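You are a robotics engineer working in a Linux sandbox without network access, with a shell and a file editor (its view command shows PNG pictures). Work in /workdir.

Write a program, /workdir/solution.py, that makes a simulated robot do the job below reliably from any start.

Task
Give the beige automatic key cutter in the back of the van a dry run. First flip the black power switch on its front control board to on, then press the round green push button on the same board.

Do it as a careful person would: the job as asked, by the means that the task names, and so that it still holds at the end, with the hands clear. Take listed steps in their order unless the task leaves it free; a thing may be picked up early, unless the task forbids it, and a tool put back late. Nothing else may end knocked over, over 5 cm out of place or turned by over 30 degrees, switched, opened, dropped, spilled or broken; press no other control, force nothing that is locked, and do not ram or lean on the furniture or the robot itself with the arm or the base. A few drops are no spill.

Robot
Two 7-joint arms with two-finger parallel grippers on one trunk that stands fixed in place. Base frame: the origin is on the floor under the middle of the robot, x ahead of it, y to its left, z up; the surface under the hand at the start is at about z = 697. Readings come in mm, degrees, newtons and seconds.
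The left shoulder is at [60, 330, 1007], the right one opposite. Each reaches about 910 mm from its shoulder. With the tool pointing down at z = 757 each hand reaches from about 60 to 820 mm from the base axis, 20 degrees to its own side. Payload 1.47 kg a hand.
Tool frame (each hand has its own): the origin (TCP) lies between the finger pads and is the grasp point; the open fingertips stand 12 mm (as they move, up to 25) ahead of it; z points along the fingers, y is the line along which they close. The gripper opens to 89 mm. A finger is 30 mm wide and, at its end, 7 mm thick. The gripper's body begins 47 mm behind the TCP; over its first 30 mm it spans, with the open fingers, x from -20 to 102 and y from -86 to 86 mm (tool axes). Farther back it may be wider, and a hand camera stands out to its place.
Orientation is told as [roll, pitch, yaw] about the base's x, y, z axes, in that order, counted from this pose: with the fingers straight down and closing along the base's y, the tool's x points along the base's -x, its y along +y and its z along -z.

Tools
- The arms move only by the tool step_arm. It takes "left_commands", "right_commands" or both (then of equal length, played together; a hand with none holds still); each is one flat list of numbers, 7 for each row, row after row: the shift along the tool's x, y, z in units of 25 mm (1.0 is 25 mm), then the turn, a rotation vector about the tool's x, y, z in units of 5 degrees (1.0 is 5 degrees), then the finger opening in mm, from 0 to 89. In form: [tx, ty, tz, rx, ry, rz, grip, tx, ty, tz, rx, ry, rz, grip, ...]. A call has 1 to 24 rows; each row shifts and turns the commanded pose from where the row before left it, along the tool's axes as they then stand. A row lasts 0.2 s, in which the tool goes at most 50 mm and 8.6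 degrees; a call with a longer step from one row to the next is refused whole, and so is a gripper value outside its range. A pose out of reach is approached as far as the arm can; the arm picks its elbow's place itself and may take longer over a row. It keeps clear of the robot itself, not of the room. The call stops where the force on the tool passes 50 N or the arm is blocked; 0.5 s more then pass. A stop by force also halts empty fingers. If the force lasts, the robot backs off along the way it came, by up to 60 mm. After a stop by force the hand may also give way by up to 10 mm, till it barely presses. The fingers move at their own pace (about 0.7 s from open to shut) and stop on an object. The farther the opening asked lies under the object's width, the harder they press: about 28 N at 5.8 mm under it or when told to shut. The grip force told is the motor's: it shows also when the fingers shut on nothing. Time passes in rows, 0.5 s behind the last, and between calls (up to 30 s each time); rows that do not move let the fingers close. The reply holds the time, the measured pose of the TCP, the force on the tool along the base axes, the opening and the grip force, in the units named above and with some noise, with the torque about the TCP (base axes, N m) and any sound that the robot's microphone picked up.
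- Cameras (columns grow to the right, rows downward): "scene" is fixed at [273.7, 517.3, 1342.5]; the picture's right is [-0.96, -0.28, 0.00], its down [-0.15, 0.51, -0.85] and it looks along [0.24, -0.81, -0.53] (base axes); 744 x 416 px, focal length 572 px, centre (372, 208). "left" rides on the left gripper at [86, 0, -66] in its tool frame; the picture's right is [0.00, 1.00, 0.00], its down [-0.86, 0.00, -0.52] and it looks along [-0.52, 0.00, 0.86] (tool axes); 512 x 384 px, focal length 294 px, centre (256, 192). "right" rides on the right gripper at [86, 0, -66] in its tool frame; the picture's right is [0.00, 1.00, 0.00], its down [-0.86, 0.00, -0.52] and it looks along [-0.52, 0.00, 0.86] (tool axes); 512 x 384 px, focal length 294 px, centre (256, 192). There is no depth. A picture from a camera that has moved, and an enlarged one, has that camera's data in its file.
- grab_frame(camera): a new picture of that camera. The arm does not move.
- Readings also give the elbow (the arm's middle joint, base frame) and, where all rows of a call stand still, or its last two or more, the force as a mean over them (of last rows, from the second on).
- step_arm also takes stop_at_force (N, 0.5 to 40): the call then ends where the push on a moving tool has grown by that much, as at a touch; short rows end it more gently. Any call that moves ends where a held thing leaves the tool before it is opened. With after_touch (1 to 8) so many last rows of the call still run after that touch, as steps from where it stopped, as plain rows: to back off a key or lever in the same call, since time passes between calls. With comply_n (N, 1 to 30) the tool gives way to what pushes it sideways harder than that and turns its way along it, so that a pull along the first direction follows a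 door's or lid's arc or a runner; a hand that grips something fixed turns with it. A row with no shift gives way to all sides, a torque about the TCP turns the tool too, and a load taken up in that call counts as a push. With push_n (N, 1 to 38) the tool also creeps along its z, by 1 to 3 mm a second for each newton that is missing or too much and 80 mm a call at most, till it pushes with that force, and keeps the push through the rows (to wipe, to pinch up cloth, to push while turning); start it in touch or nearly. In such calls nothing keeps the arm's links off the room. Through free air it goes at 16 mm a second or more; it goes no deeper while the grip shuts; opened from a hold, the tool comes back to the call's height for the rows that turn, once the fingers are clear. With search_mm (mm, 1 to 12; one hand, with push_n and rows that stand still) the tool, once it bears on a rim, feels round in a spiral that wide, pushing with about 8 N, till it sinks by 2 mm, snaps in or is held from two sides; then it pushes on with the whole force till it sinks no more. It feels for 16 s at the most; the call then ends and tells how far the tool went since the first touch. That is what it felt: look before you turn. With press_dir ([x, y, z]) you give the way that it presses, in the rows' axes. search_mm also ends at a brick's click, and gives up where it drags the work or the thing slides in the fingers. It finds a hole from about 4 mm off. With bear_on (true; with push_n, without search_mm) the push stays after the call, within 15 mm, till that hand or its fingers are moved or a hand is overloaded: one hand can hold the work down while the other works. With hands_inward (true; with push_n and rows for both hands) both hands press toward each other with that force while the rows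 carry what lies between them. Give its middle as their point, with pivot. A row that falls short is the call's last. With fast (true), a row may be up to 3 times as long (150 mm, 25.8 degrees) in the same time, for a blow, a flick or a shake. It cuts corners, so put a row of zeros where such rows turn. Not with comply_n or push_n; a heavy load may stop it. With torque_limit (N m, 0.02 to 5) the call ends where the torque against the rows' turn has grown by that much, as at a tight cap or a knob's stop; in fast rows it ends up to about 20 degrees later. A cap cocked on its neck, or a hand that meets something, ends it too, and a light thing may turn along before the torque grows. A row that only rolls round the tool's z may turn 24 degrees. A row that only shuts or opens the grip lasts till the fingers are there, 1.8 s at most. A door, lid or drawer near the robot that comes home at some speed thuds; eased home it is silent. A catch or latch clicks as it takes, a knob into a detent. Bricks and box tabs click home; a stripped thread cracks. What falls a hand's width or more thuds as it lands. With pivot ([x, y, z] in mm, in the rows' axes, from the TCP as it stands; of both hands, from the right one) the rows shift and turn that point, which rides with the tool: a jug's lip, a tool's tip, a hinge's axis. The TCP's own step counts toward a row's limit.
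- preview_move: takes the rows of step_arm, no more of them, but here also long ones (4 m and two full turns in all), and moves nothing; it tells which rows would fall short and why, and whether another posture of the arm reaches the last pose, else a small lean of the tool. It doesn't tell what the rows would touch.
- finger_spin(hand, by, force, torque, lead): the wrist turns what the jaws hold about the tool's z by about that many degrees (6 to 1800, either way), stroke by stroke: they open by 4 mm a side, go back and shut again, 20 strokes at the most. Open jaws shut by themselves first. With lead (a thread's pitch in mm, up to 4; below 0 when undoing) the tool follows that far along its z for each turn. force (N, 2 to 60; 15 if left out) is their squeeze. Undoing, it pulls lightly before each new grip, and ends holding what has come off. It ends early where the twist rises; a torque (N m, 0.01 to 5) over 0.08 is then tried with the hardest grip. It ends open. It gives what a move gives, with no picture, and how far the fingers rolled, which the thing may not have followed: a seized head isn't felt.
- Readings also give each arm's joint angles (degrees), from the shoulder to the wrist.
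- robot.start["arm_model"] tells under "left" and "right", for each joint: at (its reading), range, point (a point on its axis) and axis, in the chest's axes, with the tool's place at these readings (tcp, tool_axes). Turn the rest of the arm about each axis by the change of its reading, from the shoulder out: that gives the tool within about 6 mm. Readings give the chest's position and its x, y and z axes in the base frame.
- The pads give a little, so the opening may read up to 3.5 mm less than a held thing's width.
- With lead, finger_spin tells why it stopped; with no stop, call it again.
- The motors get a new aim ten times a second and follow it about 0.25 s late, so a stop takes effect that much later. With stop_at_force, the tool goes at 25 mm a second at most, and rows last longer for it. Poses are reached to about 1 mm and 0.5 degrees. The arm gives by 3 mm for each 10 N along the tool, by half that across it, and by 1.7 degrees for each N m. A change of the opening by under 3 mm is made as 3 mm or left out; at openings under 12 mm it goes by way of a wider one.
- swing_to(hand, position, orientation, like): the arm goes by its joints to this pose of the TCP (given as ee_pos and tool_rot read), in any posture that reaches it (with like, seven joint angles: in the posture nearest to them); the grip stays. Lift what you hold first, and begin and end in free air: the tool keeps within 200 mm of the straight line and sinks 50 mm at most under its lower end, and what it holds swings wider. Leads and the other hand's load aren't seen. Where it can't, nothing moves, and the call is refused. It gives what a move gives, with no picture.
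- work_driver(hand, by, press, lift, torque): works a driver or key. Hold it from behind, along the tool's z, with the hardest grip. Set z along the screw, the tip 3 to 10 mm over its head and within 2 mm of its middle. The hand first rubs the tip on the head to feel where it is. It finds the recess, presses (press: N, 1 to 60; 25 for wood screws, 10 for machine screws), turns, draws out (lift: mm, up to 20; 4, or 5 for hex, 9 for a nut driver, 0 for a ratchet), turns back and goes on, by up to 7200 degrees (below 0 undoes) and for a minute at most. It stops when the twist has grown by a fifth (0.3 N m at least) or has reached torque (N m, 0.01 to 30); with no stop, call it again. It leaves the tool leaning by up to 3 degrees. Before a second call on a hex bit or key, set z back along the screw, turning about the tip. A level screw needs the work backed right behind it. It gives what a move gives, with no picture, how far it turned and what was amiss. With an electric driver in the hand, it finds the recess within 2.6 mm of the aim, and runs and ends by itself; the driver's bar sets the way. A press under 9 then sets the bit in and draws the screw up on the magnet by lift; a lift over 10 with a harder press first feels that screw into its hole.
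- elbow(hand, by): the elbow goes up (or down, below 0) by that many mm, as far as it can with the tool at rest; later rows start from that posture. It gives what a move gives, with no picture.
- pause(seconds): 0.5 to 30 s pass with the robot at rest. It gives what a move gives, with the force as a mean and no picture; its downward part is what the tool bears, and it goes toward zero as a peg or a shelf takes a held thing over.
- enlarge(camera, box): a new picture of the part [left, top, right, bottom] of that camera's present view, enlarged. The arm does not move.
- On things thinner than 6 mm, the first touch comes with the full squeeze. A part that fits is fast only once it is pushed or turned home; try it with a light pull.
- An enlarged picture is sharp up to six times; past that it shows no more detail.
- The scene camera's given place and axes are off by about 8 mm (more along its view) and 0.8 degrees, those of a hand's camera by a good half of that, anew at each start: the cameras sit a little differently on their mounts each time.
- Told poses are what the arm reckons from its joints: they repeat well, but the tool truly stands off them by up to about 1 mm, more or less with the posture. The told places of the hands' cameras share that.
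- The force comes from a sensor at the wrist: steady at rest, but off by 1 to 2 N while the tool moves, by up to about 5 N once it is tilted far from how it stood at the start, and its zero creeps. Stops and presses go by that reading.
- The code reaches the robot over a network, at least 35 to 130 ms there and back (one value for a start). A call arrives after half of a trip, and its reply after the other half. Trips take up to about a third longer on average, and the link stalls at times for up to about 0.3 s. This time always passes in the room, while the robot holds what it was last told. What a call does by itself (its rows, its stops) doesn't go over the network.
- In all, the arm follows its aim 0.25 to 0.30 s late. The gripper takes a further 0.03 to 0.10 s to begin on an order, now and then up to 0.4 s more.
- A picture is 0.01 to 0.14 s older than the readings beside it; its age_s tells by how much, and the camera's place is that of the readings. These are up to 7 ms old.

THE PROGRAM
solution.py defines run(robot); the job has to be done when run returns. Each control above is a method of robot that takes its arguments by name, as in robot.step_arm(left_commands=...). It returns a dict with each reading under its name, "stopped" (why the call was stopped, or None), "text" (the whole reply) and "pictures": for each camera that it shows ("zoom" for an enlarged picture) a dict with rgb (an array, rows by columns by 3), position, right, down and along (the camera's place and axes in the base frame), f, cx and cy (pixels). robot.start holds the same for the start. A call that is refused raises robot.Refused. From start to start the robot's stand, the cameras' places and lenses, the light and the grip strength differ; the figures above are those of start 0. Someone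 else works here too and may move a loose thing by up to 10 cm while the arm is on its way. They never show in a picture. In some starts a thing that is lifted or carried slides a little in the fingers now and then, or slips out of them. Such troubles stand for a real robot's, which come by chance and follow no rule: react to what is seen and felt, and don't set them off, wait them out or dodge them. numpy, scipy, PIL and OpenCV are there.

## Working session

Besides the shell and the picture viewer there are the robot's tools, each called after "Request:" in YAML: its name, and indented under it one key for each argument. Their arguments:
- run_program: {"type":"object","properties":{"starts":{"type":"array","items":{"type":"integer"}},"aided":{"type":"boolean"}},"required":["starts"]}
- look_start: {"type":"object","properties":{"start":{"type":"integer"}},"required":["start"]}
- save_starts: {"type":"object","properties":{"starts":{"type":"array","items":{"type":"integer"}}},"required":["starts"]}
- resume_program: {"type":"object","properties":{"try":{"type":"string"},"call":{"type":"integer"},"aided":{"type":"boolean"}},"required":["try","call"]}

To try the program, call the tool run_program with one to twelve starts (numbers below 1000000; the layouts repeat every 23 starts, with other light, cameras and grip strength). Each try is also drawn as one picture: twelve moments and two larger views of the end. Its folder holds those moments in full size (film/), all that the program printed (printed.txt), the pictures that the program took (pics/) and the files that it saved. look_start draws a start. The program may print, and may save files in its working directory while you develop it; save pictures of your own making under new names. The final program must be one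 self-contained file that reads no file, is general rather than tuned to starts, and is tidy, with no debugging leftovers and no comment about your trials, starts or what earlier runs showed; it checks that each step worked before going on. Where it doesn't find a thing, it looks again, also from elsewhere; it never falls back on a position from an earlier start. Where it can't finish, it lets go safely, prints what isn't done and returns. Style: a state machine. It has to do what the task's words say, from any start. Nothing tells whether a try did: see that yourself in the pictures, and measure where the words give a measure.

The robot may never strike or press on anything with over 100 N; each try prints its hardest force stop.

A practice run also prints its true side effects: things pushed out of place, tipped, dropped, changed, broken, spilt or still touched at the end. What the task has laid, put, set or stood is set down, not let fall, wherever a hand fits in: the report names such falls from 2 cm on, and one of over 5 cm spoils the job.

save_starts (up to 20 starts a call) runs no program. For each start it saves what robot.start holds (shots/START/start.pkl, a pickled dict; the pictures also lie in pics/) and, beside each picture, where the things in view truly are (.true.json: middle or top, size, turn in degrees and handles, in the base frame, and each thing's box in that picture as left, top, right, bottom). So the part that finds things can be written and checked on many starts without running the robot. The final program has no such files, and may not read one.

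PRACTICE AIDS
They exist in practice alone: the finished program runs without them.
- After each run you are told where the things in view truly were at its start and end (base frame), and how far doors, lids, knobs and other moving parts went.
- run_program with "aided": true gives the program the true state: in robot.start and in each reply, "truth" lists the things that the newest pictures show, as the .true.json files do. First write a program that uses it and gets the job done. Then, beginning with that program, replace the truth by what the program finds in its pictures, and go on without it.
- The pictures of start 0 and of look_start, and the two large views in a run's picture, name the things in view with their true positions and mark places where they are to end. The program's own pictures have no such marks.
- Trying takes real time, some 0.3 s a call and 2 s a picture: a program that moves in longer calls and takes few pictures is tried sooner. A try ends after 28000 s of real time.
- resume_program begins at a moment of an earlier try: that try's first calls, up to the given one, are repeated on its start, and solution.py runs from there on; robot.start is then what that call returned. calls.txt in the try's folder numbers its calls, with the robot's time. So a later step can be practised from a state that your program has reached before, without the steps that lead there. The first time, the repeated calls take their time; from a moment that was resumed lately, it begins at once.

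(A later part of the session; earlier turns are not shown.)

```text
truly, parts that move: automatic key cutter power switch turns from 0 (shut) to 50 (open) degrees: -0 at the start, -0 to 50 on the way, 50 at the end; automatic key cutter start button slides from 0 (shut) to 2 (open) mm: -0 at the start, -0 to 2 on the way, -0 at the end; automatic key cutter end mill turns from 0 (shut) to 360 (open) degrees: -0 at the start, -0 to -0 on the way, 0 at the end; automatic key cutter clamp jaw slides from 0 (shut) to 6 (open) mm: 0 at the start, 0 to 0 on the way, 0 at the end; code cutter clamp knob turns from 0 (shut) to 180 (open) degrees: 0 at the start, 0 to 0 on the way, 0 at the end; automatic key cutter carriage slides from 0 (shut) to 50 (open) mm: 0 at the start, 0 to 0 on the way, 0 at the end; code cutter clamp jaw slides from 0 (shut) to 6 (open) mm: 0 at the start, 0 to 0 on the way, 0 at the end; code cutter depth slide slides from 0 (shut) to 12 (open) mm: 0 at the start, 0 to 0 on the way, 0 at the end
Done: the power switch is on and the green button has been pressed.

start 19: the program ran to its end; ended at 52 s after 36 calls; force stops 0; side effects: none; picture: runs/010_start19/film.png
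truly, at the start (base frame, mm): automatic key cutter power switch middle [565.0, -3.0, 865.0], turned to -0.0 degrees (shut 0.0, open 50.0); automatic key cutter start button middle [586.0, -93.0, 872.0], slid to -0.0 (shut 0.0, open 2.0); code cutter clamp knob middle [556.0, -303.0, 763.0], turned to 0.0 degrees (shut 0.0, open 180.0); code cutter clamp jaw middle [580.0, -302.0, 771.0], slid to 0.0 (shut 0.0, open 6.0); code cutter depth slide middle [590.0, -283.0, 760.0], slid to 0.0 (shut 0.0, open 12.0); code cutter depth crank middle [526.0, -333.0, 729.0], turned to 0.0 degrees (shut 0.0, open 360.0); automatic key cutter end mill middle [609.0, -40.0, 786.0], turned to -0.0 degrees (shut 0.0, open 360.0); code cutter cross slide middle [586.0, -291.0, 746.0], slid to 0.0 (shut 0.0, open 17.0); automatic key cutter clamp jaw middle [568.0, -63.0, 776.0], slid to 0.0 (shut 0.0, open 6.0); automatic key cutter carriage middle [553.0, -50.0, 754.0], slid to 0.0 (shut 0.0, open 50.0); code cutter milling wheel middle [636.0, -311.0, 768.0], turned to 0.0 degrees (shut 0.0, open 360.0); parts cup middle [669.0, -516.0, 975.0], turned -90.0 degrees; lock cylinder middle [669.0, -516.0, 967.0], turned -84.0 degrees; automatic key cutter middle [655.0, -45.0, 856.0], turned -88.0 degrees; automatic key cutter clamp knob middle [569.0, -88.0, 768.0], turned to 0.0 degrees (shut 0.0, open 180.0); code cutter space crank middle [592.0, -209.0, 729.0], turned to 0.0 degrees (shut 0.0, open 1440.0)
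truly, at the end (base frame, mm): automatic key cutter power switch middle [565.0, -3.0, 878.0], turned to 49.9 degrees (shut 0.0, open 50.0); automatic key cutter start button middle [586.0, -93.0, 872.0], slid to -0.0 (shut 0.0, open 2.0); code cutter clamp knob middle [556.0, -303.0, 763.0], turned to 0.0 degrees (shut 0.0, open 180.0); code cutter clamp jaw middle [580.0, -302.0, 771.0], slid to 0.0 (shut 0.0, open 6.0); parts cup middle [669.0, -516.0, 975.0], turned -90.0 degrees; lock cylinder middle [669.0, -516.0, 967.0], turned -84.0 degrees; automatic key cutter clamp jaw middle [568.0, -63.0, 776.0], slid to 0.0 (shut 0.0, open 6.0); automatic key cutter end mill middle [609.0, -40.0, 786.0], turned to 0.0 degrees (shut 0.0, open 360.0); automatic key cutter carriage middle [553.0, -50.0, 754.0], slid to 0.0 (shut 0.0, open 50.0); code cutter depth crank middle [526.0, -333.0, 729.0], turned to 0.0 degrees (shut 0.0, open 360.0); code cutter depth slide middle [590.0, -283.0, 760.0], slid to 0.0 (shut 0.0, open 12.0); automatic key cutter clamp knob middle [569.0, -88.0, 768.0], turned to 0.0 degrees (shut 0.0, open 180.0); code cutter cross slide middle [586.0, -291.0, 746.0], slid to 0.0 (shut 0.0, open 17.0); decoder case middle [650.0, 350.0, 818.0], turned -84.0 degrees; automatic key cutter middle [655.0, -45.0, 856.0], turned -88.0 degrees; code cutter milling wheel middle [636.0, -311.0, 768.0], turned to 0.0 degrees (shut 0.0, open 360.0)
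truly, parts that move: automatic key cutter power switch turns from 0 (shut) to 50 (open) degrees: -0 at the start, -0 to 49.9 on the way, 49.9 at the end; automatic key cutter start button slides from 0 (shut) to 2 (open) mm: -0 at the start, -0 to 2 on the way, -0 at the end; code cutter clamp knob turns from 0 (shut) to 180 (open) degrees: 0 at the start, 0 to 0 on the way, 0 at the end; code cutter clamp jaw slides from 0 (shut) to 6 (open) mm: 0 at the start, 0 to 0 on the way, 0 at the end; code cutter depth slide slides from 0 (shut) to 12 (open) mm: 0 at the start, 0 to 0 on the way, 0 at the end; code cutter depth crank turns from 0 (shut) to 360 (open) degrees: 0 at the start, 0 to 0 on the way, 0 at the end; automatic key cutter end mill turns from 0 (shut) to 360 (open) degrees: -0 at the start, -0 to -0 on the way, 0 at the end; code cutter cross slide slides from 0 (shut) to 17 (open) mm: 0 at the start, 0 to 0 on the way, 0 at the end
Done: the power switch is on and the green button has been pressed.

start 20: the program ran to its end; ended at 55 s after 36 calls; force stops 0; side effects: none; picture: runs/010_start20/film.png
truly, at the start (base frame, mm): automatic key cutter power switch middle [565.0, -3.0, 865.0], turned to -0.0 degrees (shut 0.0, open 50.0); automatic key cutter start button middle [586.0, -92.0, 872.0], slid to -0.0 (shut 0.0, open 2.0); decoder case middle [650.0, 350.0, 818.0], turned -84.0 degrees; automatic key cutter end mill middle [609.0, -40.0, 786.0], turned to -0.0 degrees (shut 0.0, open 360.0); automatic key cutter clamp jaw middle [568.0, -63.0, 776.0], slid to 0.0 (shut 0.0, open 6.0); automatic key cutter carriage middle [553.0, -50.0, 754.0], slid to 0.0 (shut 0.0, open 50.0); automatic key cutter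 middle [655.0, -45.0, 856.0], turned -88.0 degrees; automatic key cutter clamp knob middle [569.0, -88.0, 768.0], turned to 0.0 degrees (shut 0.0, open 180.0); code cutter clamp knob middle [556.0, -303.0, 763.0], turned to 0.0 degrees (shut 0.0, open 180.0); code cutter clamp jaw middle [580.0, -302.0, 771.0], slid to 0.0 (shut 0.0, open 6.0); code cutter depth slide middle [590.0, -283.0, 760.0], slid to 0.0 (shut 0.0, open 12.0); code cutter cross slide middle [586.0, -291.0, 746.0], slid to 0.0 (shut 0.0, open 17.0); code cutter space crank middle [592.0, -209.0, 729.0], turned to 0.0 degrees (shut 0.0, open 1440.0); code cutter depth crank middle [526.0, -333.0, 729.0], turned to 0.0 degrees (shut 0.0, open 360.0)
truly, at the end (base frame, mm): automatic key cutter power switch middle [565.0, -3.0, 878.0], turned to 49.9 degrees (shut 0.0, open 50.0); automatic key cutter start button middle [586.0, -92.0, 872.0], slid to -0.0 (shut 0.0, open 2.0); code cutter clamp knob middle [556.0, -303.0, 763.0], turned to 0.0 degrees (shut 0.0, open 180.0); code cutter clamp jaw middle [580.0, -302.0, 771.0], slid to 0.0 (shut 0.0, open 6.0); parts cup middle [669.0, -515.0, 975.0], turned -90.0 degrees; lock cylinder middle [669.0, -515.0, 967.0], turned -84.0 degrees; automatic key cutter clamp jaw middle [568.0, -63.0, 776.0], slid to 0.0 (shut 0.0, open 6.0); automatic key cutter end mill middle [609.0, -40.0, 786.0], turned to 0.0 degrees (shut 0.0, open 360.0); automatic key cutter carriage middle [553.0, -50.0, 754.0], slid to 0.0 (shut 0.0, open 50.0); code cutter depth crank middle [526.0, -333.0, 729.0], turned to 0.0 degrees (shut 0.0, open 360.0); code cutter depth slide middle [590.0, -283.0, 760.0], slid to 0.0 (shut 0.0, open 12.0); automatic key cutter clamp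 knob middle [569.0, -88.0, 768.0], turned to 0.0 degrees (shut 0.0, open 180.0); code cutter cross slide middle [586.0, -291.0, 746.0], slid to 0.0 (shut 0.0, open 17.0); decoder case middle [650.0, 350.0, 818.0], turned -84.0 degrees; automatic key cutter middle [655.0, -45.0, 856.0], turned -88.0 degrees; code cutter milling wheel middle [636.0, -311.0, 768.0], turned to 0.0 degrees (shut 0.0, open 360.0)
truly, parts that move: automatic key cutter power switch turns from 0 (shut) to 50 (open) degrees: -0 at the start, -0 to 49.9 on the way, 49.9 at the end; automatic key cutter start button slides from 0 (shut) to 2 (open) mm: -0 at the start, -0 to 2 on the way, -0 at the end; automatic key cutter end mill turns from 0 (shut) to 360 (open) degrees: -0 at the start, -0 to -0 on the way, 0 at the end; automatic key cutter clamp jaw slides from 0 (shut) to 6 (open) mm: 0 at the start, 0 to 0 on the way, 0 at the end; automatic key cutter carriage slides from 0 (shut) to 50 (open) mm: 0 at the start, 0 to 0 on the way, 0 at the end; automatic key cutter clamp knob turns from 0 (shut) to 180 (open) degrees: 0 at the start, 0 to 0 on the way, 0 at the end; code cutter clamp knob turns from 0 (shut) to 180 (open) degrees: 0 at the start, 0 to 0 on the way, 0 at the end; code cutter clamp jaw slides from 0 (shut) to 6 (open) mm: 0 at the start, 0 to 0 on the way, 0 at the end
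Done: the power switch is on and the green button has been pressed.

start 21: the program ran to its end; ended at 54 s after 36 calls; force stops 0; side effects: none; picture: runs/010_start21/film.png
truly, at the start (base frame, mm): automatic key cutter power switch middle [565.0, -3.0, 865.0], turned to -0.0 degrees (shut 0.0, open 50.0); automatic key cutter start button middle [586.0, -93.0, 872.0], slid to -0.0 (shut 0.0, open 2.0); automatic key cutter clamp knob middle [569.0, -88.0, 768.0], turned to 0.0 degrees (shut 0.0, open 180.0); code cutter clamp knob middle [556.0, -303.0, 763.0], turned to 0.0 degrees (shut 0.0, open 180.0); automatic key cutter clamp jaw middle [568.0, -63.0, 776.0], slid to 0.0 (shut 0.0, open 6.0); code cutter clamp jaw middle [580.0, -302.0, 771.0], slid to 0.0 (shut 0.0, open 6.0); code cutter depth slide middle [590.0, -283.0, 760.0], slid to 0.0 (shut 0.0, open 12.0); automatic key cutter carriage middle [553.0, -50.0, 754.0], slid to 0.0 (shut 0.0, open 50.0); automatic key cutter end mill middle [609.0, -40.0, 786.0], turned to -0.0 degrees (shut 0.0, open 360.0); code cutter cross slide middle [586.0, -291.0, 746.0], slid to 0.0 (shut 0.0, open 17.0); code cutter space crank middle [592.0, -209.0, 729.0], turned to 0.0 degrees (shut 0.0, open 1440.0); code cutter depth crank middle [526.0, -333.0, 729.0], turned to 0.0 degrees (shut 0.0, open 360.0); code cutter milling wheel middle [636.0, -311.0, 768.0], turned to 0.0 degrees (shut 0.0, open 360.0); automatic key cutter middle [655.0, -45.0, 856.0], turned -88.0 degrees; decoder case middle [650.0, 350.0, 818.0], turned -84.0 degrees; parts cup middle [669.0, -516.0, 975.0], turned -90.0 degrees
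truly, at the end (base frame, mm): automatic key cutter power switch middle [565.0, -3.0, 878.0], turned to 50.0 degrees (shut 0.0, open 50.0); automatic key cutter start button middle [586.0, -93.0, 872.0], slid to -0.0 (shut 0.0, open 2.0); code cutter clamp knob middle [556.0, -303.0, 763.0], turned to 0.0 degrees (shut 0.0, open 180.0); code cutter clamp jaw middle [580.0, -302.0, 771.0], slid to 0.0 (shut 0.0, open 6.0); parts cup middle [669.0, -516.0, 975.0], turned -90.0 degrees; lock cylinder middle [669.0, -516.0, 967.0], turned -84.0 degrees; automatic key cutter clamp jaw middle [568.0, -63.0, 776.0], slid to 0.0 (shut 0.0, open 6.0); automatic key cutter end mill middle [609.0, -40.0, 786.0], turned to 0.0 degrees (shut 0.0, open 360.0); automatic key cutter carriage middle [553.0, -50.0, 754.0], slid to 0.0 (shut 0.0, open 50.0); code cutter depth crank middle [526.0, -333.0, 729.0], turned to 0.0 degrees (shut 0.0, open 360.0); code cutter depth slide middle [590.0, -283.0, 760.0], slid to 0.0 (shut 0.0, open 12.0); automatic key cutter clamp knob middle [569.0, -88.0, 768.0], turned to 0.0 degrees (shut 0.0, open 180.0); code cutter cross slide middle [586.0, -291.0, 746.0], slid to 0.0 (shut 0.0, open 17.0); decoder case middle [650.0, 350.0, 818.0], turned -84.0 degrees; automatic key cutter middle [655.0, -45.0, 856.0], turned -88.0 degrees; code cutter milling wheel middle [636.0, -311.0, 768.0], turned to 0.0 degrees (shut 0.0, open 360.0)
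truly, parts that move: automatic key cutter power switch turns from 0 (shut) to 50 (open) degrees: -0 at the start, -0 to 50 on the way, 50 at the end; automatic key cutter start button slides from 0 (shut) to 2 (open) mm: -0 at the start, -0 to 2 on the way, -0 at the end; automatic key cutter clamp knob turns from 0 (shut) to 180 (open) degrees: 0 at the start, 0 to 0 on the way, 0 at the end; code cutter clamp knob turns from 0 (shut) to 180 (open) degrees: 0 at the start, 0 to 0 on the way, 0 at the end; automatic key cutter clamp jaw slides from 0 (shut) to 6 (open) mm: 0 at the start, 0 to 0 on the way, 0 at the end; code cutter clamp jaw slides from 0 (shut) to 6 (open) mm: 0 at the start, 0 to 0 on the way, 0 at the end; code cutter depth slide slides from 0 (shut) to 12 (open) mm: 0 at the start, 0 to 0 on the way, 0 at the end; automatic key cutter carriage slides from 0 (shut) to 50 (open) mm: 0 at the start, 0 to 0 on the way, 0 at the end
Done: the power switch is on and the green button has been pressed.

start 22: the program ran to its end; ended at 56 s after 36 calls; force stops 0; side effects: none; picture: runs/010_start22/film.png
truly, at the start (base frame, mm): automatic key cutter power switch middle [565.0, -3.0, 865.0], turned to -0.0 degrees (shut 0.0, open 50.0); automatic key cutter start button middle [586.0, -93.0, 872.0], slid to -0.0 (shut 0.0, open 2.0); code cutter clamp knob middle [556.0, -303.0, 763.0], turned to 0.0 degrees (shut 0.0, open 180.0); code cutter clamp jaw middle [580.0, -302.0, 771.0], slid to 0.0 (shut 0.0, open 6.0); code cutter depth slide middle [590.0, -283.0, 760.0], slid to 0.0 (shut 0.0, open 12.0); code cutter depth crank middle [526.0, -333.0, 729.0], turned to 0.0 degrees (shut 0.0, open 360.0); code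 cutter cross slide middle [586.0, -291.0, 746.0], slid to 0.0 (shut 0.0, open 17.0); code cutter milling wheel middle [636.0, -311.0, 768.0], turned to 0.0 degrees (shut 0.0, open 360.0); automatic key cutter clamp knob middle [569.0, -88.0, 768.0], turned to 0.0 degrees (shut 0.0, open 180.0); code cutter space crank middle [592.0, -209.0, 729.0], turned to 0.0 degrees (shut 0.0, open 1440.0); automatic key cutter clamp jaw middle [568.0, -63.0, 776.0], slid to 0.0 (shut 0.0, open 6.0); parts cup middle [669.0, -516.0, 975.0], turned -90.0 degrees; automatic key cutter carriage middle [553.0, -50.0, 754.0], slid to 0.0 (shut 0.0, open 50.0); automatic key cutter end mill middle [609.0, -40.0, 786.0], turned to -0.0 degrees (shut 0.0, open 360.0); automatic key cutter middle [655.0, -45.0, 856.0], turned -88.0 degrees; decoder case middle [650.0, 350.0, 818.0], turned -84.0 degrees
truly, at the end (base frame, mm): automatic key cutter power switch middle [565.0, -3.0, 878.0], turned to 50.0 degrees (shut 0.0, open 50.0); automatic key cutter start button middle [586.0, -93.0, 872.0], slid to -0.0 (shut 0.0, open 2.0); code cutter clamp knob middle [556.0, -303.0, 763.0], turned to 0.0 degrees (shut 0.0, open 180.0); code cutter clamp jaw middle [580.0, -302.0, 771.0], slid to 0.0 (shut 0.0, open 6.0); parts cup middle [669.0, -516.0, 975.0], turned -90.0 degrees; automatic key cutter clamp jaw middle [568.0, -63.0, 776.0], slid to 0.0 (shut 0.0, open 6.0); automatic key cutter end mill middle [609.0, -40.0, 786.0], turned to -0.0 degrees (shut 0.0, open 360.0); automatic key cutter carriage middle [553.0, -50.0, 754.0], slid to 0.0 (shut 0.0, open 50.0); code cutter depth crank middle [526.0, -333.0, 729.0], turned to 0.0 degrees (shut 0.0, open 360.0); code cutter depth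 slide middle [590.0, -283.0, 760.0], slid to 0.0 (shut 0.0, open 12.0); automatic key cutter clamp knob middle [569.0, -88.0, 768.0], turned to 0.0 degrees (shut 0.0, open 180.0); code cutter cross slide middle [586.0, -291.0, 746.0], slid to 0.0 (shut 0.0, open 17.0); decoder case middle [650.0, 350.0, 818.0], turned -84.0 degrees; automatic key cutter middle [655.0, -45.0, 856.0], turned -88.0 degrees; code cutter milling wheel middle [636.0, -311.0, 768.0], turned to 0.0 degrees (shut 0.0, open 360.0)
truly, parts that move: automatic key cutter power switch turns from 0 (shut) to 50 (open) degrees: -0 at the start, -0 to 50 on the way, 50 at the end; automatic key cutter start button slides from 0 (shut) to 2 (open) mm: -0 at the start, -0 to 2 on the way, -0 at the end; code cutter clamp knob turns from 0 (shut) to 180 (open) degrees: 0 at the start, 0 to 0 on the way, 0 at the end; code cutter clamp jaw slides from 0 (shut) to 6 (open) mm: 0 at the start, 0 to 0 on the way, 0 at the end; code cutter depth slide slides from 0 (shut) to 12 (open) mm: 0 at the start, 0 to 0 on the way, 0 at the end; code cutter depth crank turns from 0 (shut) to 360 (open) degrees: 0 at the start, 0 to 0 on the way, 0 at the end; code cutter cross slide slides from 0 (shut) to 17 (open) mm: 0 at the start, 0 to 0 on the way, 0 at the end; code cutter milling wheel turns from 0 (shut) to 360 (open) degrees: 0 at the start, 0 to 0 on the way, 0 at the end
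Done: the power switch is on and the green button has been pressed.

start 660010: the program ran to its end; ended at 55 s after 36 calls; force stops 0; side effects: none; picture: runs/010_start660010/film.png
truly, at the start (base frame, mm): automatic key cutter power switch middle [565.0, -3.0, 865.0], turned to -0.0 degrees (shut 0.0, open 50.0); automatic key cutter start button middle [586.0, -93.0, 872.0], slid to -0.0 (shut 0.0, open 2.0); automatic key cutter end mill middle [609.0, -40.0, 786.0], turned to -0.0 degrees (shut 0.0, open 360.0); automatic key cutter clamp jaw middle [568.0, -63.0, 776.0], slid to 0.0 (shut 0.0, open 6.0); automatic key cutter carriage middle [553.0, -50.0, 754.0], slid to 0.0 (shut 0.0, open 50.0); automatic key cutter clamp knob middle [569.0, -88.0, 768.0], turned to 0.0 degrees (shut 0.0, open 180.0); automatic key cutter middle [655.0, -45.0, 856.0], turned -88.0 degrees; code cutter clamp knob middle [556.0, -303.0, 763.0], turned to 0.0 degrees (shut 0.0, open 180.0); code cutter clamp jaw middle [580.0, -302.0, 771.0], slid to 0.0 (shut 0.0, open 6.0); code cutter depth slide middle [590.0, -283.0, 760.0], slid to 0.0 (shut 0.0, open 12.0); code cutter cross slide middle [586.0, -291.0, 746.0], slid to 0.0 (shut 0.0, open 17.0); code cutter space crank middle [592.0, -209.0, 729.0], turned to 0.0 degrees (shut 0.0, open 1440.0); decoder case middle [650.0, 350.0, 818.0], turned -84.0 degrees; code cutter depth crank middle [526.0, -333.0, 729.0], turned to 0.0 degrees (shut 0.0, open 360.0); code cutter milling wheel middle [636.0, -311.0, 768.0], turned to 0.0 degrees (shut 0.0, open 360.0); code cutter middle [684.0, -319.0, 783.0], turned -88.0 degrees
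truly, at the end (base frame, mm): automatic key cutter power switch middle [565.0, -3.0, 878.0], turned to 49.8 degrees (shut 0.0, open 50.0); automatic key cutter start button middle [586.0, -93.0, 872.0], slid to -0.0 (shut 0.0, open 2.0); code cutter clamp knob middle [556.0, -303.0, 763.0], turned to 0.0 degrees (shut 0.0, open 180.0); code cutter clamp jaw middle [580.0, -302.0, 771.0], slid to 0.0 (shut 0.0, open 6.0); automatic key cutter clamp jaw middle [568.0, -63.0, 776.0], slid to 0.0 (shut 0.0, open 6.0); automatic key cutter end mill middle [609.0, -40.0, 786.0], turned to 0.0 degrees (shut 0.0, open 360.0); automatic key cutter carriage middle [553.0, -50.0, 754.0], slid to 0.0 (shut 0.0, open 50.0); code cutter depth crank middle [526.0, -333.0, 729.0], turned to 0.0 degrees (shut 0.0, open 360.0); code cutter depth slide middle [590.0, -283.0, 760.0], slid to 0.0 (shut 0.0, open 12.0); automatic key cutter clamp knob middle [569.0, -88.0, 768.0], turned to 0.0 degrees (shut 0.0, open 180.0); code cutter cross slide middle [586.0, -291.0, 746.0], slid to 0.0 (shut 0.0, open 17.0); decoder case middle [650.0, 350.0, 818.0], turned -84.0 degrees; automatic key cutter middle [655.0, -45.0, 856.0], turned -88.0 degrees; code cutter milling wheel middle [636.0, -311.0, 768.0], turned to 0.0 degrees (shut 0.0, open 360.0)
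truly, parts that move: automatic key cutter power switch turns from 0 (shut) to 50 (open) degrees: -0 at the start, -0 to 49.8 on the way, 49.8 at the end; automatic key cutter start button slides from 0 (shut) to 2 (open) mm: -0 at the start, -0 to 2 on the way, -0 at the end; automatic key cutter end mill turns from 0 (shut) to 360 (open) degrees: -0 at the start, -0 to -0 on the way, 0 at the end; automatic key cutter clamp jaw slides from 0 (shut) to 6 (open) mm: 0 at the start, 0 to 0 on the way, 0 at the end; automatic key cutter carriage slides from 0 (shut) to 50 (open) mm: 0 at the start, 0 to 0 on the way, 0 at the end; automatic key cutter clamp knob turns from 0 (shut) to 180 (open) degrees: 0 at the start, 0 to 0 on the way, 0 at the end; code cutter clamp knob turns from 0 (shut) to 180 (open) degrees: 0 at the start, 0 to 0 on the way, 0 at the end; code cutter clamp jaw slides from 0 (shut) to 6 (open) mm: 0 at the start, 0 to 0 on the way, 0 at the end
Done: the power switch is on and the green button has been pressed.

start 720481: the program ran to its end; ended at 58 s after 36 calls; force stops 0; side effects: none; picture: runs/010_start720481/film.png
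truly, at the start (base frame, mm): automatic key cutter power switch middle [615.0, 47.0, 865.0], turned to -0.0 degrees (shut 0.0, open 50.0); automatic key cutter start button middle [636.0, -43.0, 872.0], slid to -0.0 (shut 0.0, open 2.0); decoder case middle [700.0, 400.0, 818.0], turned -84.0 degrees; automatic key cutter end mill middle [659.0, 10.0, 786.0], turned to -0.0 degrees (shut 0.0, open 360.0); automatic key cutter clamp jaw middle [618.0, -13.0, 776.0], slid to 0.0 (shut 0.0, open 6.0); automatic key cutter carriage middle [603.0, 0.0, 754.0], slid to 0.0 (shut 0.0, open 50.0); automatic key cutter clamp knob middle [619.0, -38.0, 768.0], turned to 0.0 degrees (shut 0.0, open 180.0); code cutter clamp knob middle [606.0, -253.0, 763.0], turned to 0.0 degrees (shut 0.0, open 180.0); automatic key cutter middle [705.0, 5.0, 856.0], turned -88.0 degrees; code cutter clamp jaw middle [630.0, -252.0, 771.0], slid to 0.0 (shut 0.0, open 6.0); code cutter depth slide middle [640.0, -233.0, 760.0], slid to 0.0 (shut 0.0, open 12.0); code cutter depth crank middle [576.0, -283.0, 729.0], turned to 0.0 degrees (shut 0.0, open 360.0); code cutter cross slide middle [636.0, -241.0, 746.0], slid to 0.0 (shut 0.0, open 17.0); code cutter space crank middle [642.0, -159.0, 729.0], turned to 0.0 degrees (shut 0.0, open 1440.0)
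truly, at the end (base frame, mm): automatic key cutter power switch middle [615.0, 47.0, 878.0], turned to 49.9 degrees (shut 0.0, open 50.0); automatic key cutter start button middle [636.0, -43.0, 872.0], slid to -0.0 (shut 0.0, open 2.0); automatic key cutter clamp jaw middle [618.0, -13.0, 776.0], slid to 0.0 (shut 0.0, open 6.0); automatic key cutter carriage middle [603.0, 0.0, 754.0], slid to 0.0 (shut 0.0, open 50.0); automatic key cutter end mill middle [659.0, 10.0, 786.0], turned to 0.0 degrees (shut 0.0, open 360.0); automatic key cutter clamp knob middle [619.0, -38.0, 768.0], turned to 0.0 degrees (shut 0.0, open 180.0); code cutter clamp knob middle [606.0, -253.0, 763.0], turned to 0.0 degrees (shut 0.0, open 180.0); code cutter clamp jaw middle [630.0, -252.0, 771.0], slid to 0.0 (shut 0.0, open 6.0); code cutter depth crank middle [576.0, -283.0, 729.0], turned to 0.0 degrees (shut 0.0, open 360.0)
truly, parts that move: automatic key cutter power switch turns from 0 (shut) to 50 (open) degrees: -0 at the start, -0 to 49.9 on the way, 49.9 at the end; automatic key cutter start button slides from 0 (shut) to 2 (open) mm: -0 at the start, -0 to 2 on the way, -0 at the end; automatic key cutter end mill turns from 0 (shut) to 360 (open) degrees: -0 at the start, -0 to -0 on the way, 0 at the end; automatic key cutter clamp jaw slides from 0 (shut) to 6 (open) mm: 0 at the start, 0 to 0 on the way, 0 at the end; automatic key cutter carriage slides from 0 (shut) to 50 (open) mm: 0 at the start, 0 to 0 on the way, 0 at the end; automatic key cutter clamp knob turns from 0 (shut) to 180 (open) degrees: 0 at the start, 0 to 0 on the way, 0 at the end; code cutter clamp knob turns from 0 (shut) to 180 (open) degrees: 0 at the start, 0 to 0 on the way, 0 at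 the end; code cutter clamp jaw slides from 0 (shut) to 6 (open) mm: 0 at the start, 0 to 0 on the way, 0 at the end
Done: the power switch is on and the green button has been pressed.

start 999983: the program ran to its end; ended at 55 s after 36 calls; force stops 0; side effects: none; picture: runs/010_start999983/film.png
truly, at the start (base frame, mm): automatic key cutter power switch middle [615.0, 47.0, 865.0], turned to -0.0 degrees (shut 0.0, open 50.0); automatic key cutter start button middle [636.0, -43.0, 872.0], slid to -0.0 (shut 0.0, open 2.0); code cutter clamp knob middle [606.0, -253.0, 763.0], turned to 0.0 degrees (shut 0.0, open 180.0); code cutter clamp jaw middle [630.0, -252.0, 771.0], slid to 0.0 (shut 0.0, open 6.0); code cutter depth slide middle [640.0, -233.0, 760.0], slid to 0.0 (shut 0.0, open 12.0); code cutter depth crank middle [576.0, -283.0, 729.0], turned to 0.0 degrees (shut 0.0, open 360.0); code cutter cross slide middle [636.0, -241.0, 746.0], slid to 0.0 (shut 0.0, open 17.0); automatic key cutter clamp knob middle [619.0, -38.0, 768.0], turned to 0.0 degrees (shut 0.0, open 180.0); automatic key cutter clamp jaw middle [618.0, -13.0, 776.0], slid to 0.0 (shut 0.0, open 6.0); code cutter space crank middle [642.0, -159.0, 729.0], turned to 0.0 degrees (shut 0.0, open 1440.0); automatic key cutter carriage middle [603.0, 0.0, 754.0], slid to 0.0 (shut 0.0, open 50.0); code cutter milling wheel middle [686.0, -261.0, 768.0], turned to 0.0 degrees (shut 0.0, open 360.0); decoder case middle [700.0, 400.0, 818.0], turned -84.0 degrees; automatic key cutter middle [705.0, 5.0, 856.0], turned -88.0 degrees; code cutter middle [734.0, -269.0, 783.0], turned -88.0 degrees; code cutter motor switch middle [809.0, -327.0, 840.0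], turned to -0.0 degrees (shut 0.0, open 50.0)
truly, at the end (base frame, mm): automatic key cutter power switch middle [615.0, 47.0, 878.0], turned to 50.0 degrees (shut 0.0, open 50.0); automatic key cutter start button middle [636.0, -43.0, 872.0], slid to -0.0 (shut 0.0, open 2.0); automatic key cutter clamp jaw middle [618.0, -13.0, 776.0], slid to 0.0 (shut 0.0, open 6.0); automatic key cutter carriage middle [603.0, 0.0, 754.0], slid to 0.0 (shut 0.0, open 50.0); automatic key cutter end mill middle [659.0, 10.0, 786.0], turned to 0.0 degrees (shut 0.0, open 360.0); automatic key cutter clamp knob middle [619.0, -38.0, 768.0], turned to 0.0 degrees (shut 0.0, open 180.0); code cutter clamp knob middle [606.0, -253.0, 763.0], turned to 0.0 degrees (shut 0.0, open 180.0); code cutter clamp jaw middle [630.0, -252.0, 771.0], slid to 0.0 (shut 0.0, open 6.0); code cutter depth crank middle [576.0, -283.0, 729.0], turned to 0.0 degrees (shut 0.0, open 360.0)
truly, parts that move: automatic key cutter power switch turns from 0 (shut) to 50 (open) degrees: -0 at the start, -0 to 50 on the way, 50 at the end; automatic key cutter start button slides from 0 (shut) to 2 (open) mm: -0 at the start, -0 to 2 on the way, -0 at the end; code cutter clamp knob turns from 0 (shut) to 180 (open) degrees: 0 at the start, 0 to 0 on the way, 0 at the end; code cutter clamp jaw slides from 0 (shut) to 6 (open) mm: 0 at the start, 0 to 0 on the way, 0 at the end; code cutter depth slide slides from 0 (shut) to 12 (open) mm: 0 at the start, 0 to 0 on the way, 0 at the end; code cutter depth crank turns from 0 (shut) to 360 (open) degrees: 0 at the start, 0 to 0 on the way, 0 at the end; code cutter cross slide slides from 0 (shut) to 17 (open) mm: 0 at the start, 0 to 0 on the way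, 0 at the end; automatic key cutter clamp knob turns from 0 (shut) to 180 (open) degrees: 0 at the start, 0 to 0 on the way, 0 at the end
Done: the power switch is on and the green button has been pressed.
```

View /workdir/runs/010_start999983/film.png

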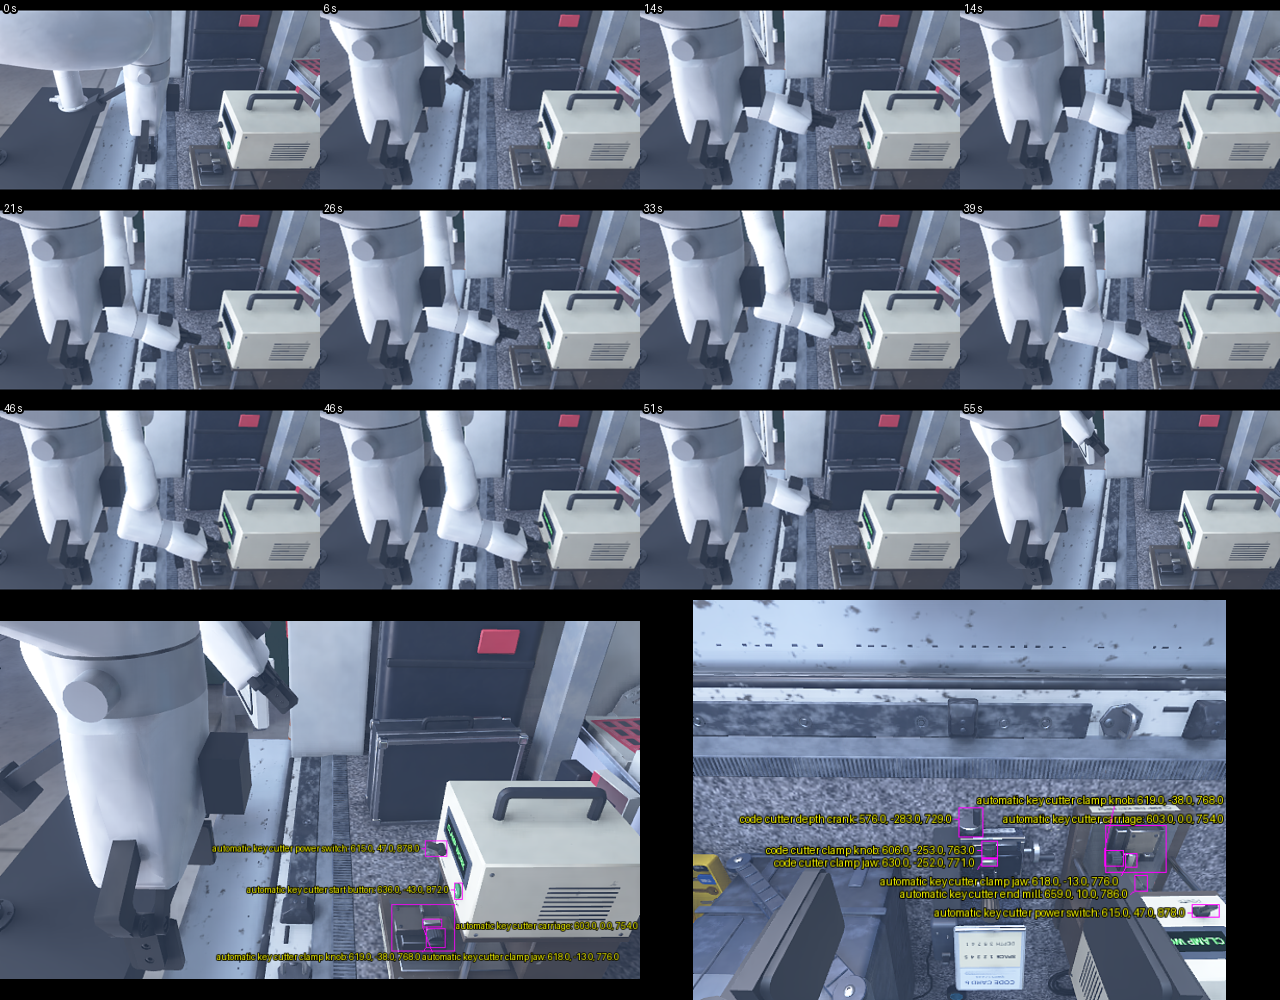

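```bash
cd /workdir && md5sum solution.py runs/010_start999983/solution.py runs/007_start12/solution.py && grep -n "#" solution.py && grep -n "truth\|open(\|DBG" solution.py
```

```text
2f776bccf864075653103a12694bf675  solution.py
2f776bccf864075653103a12694bf675  runs/010_start999983/solution.py
2f776bccf864075653103a12694bf675  runs/007_start12/solution.py
20:# The end of the shut fingertips in the tool frame: the camera sees its lower edge, its upper edge does the work.
29:# Where to look for the board from: the camera's place, and the tool's pitch and yaw.
37:# Close views of the board, one for each try: the camera's distance, height over the button and sideways shift.
39:# Spots of blank panel to show the fingertips against, leftward and upward of the board's middle.
60:# Vision
151:        # The red channel best parts the bluish-black fittings from the beige panel and from shadows on it.
301:# Motion
389:# The job
```

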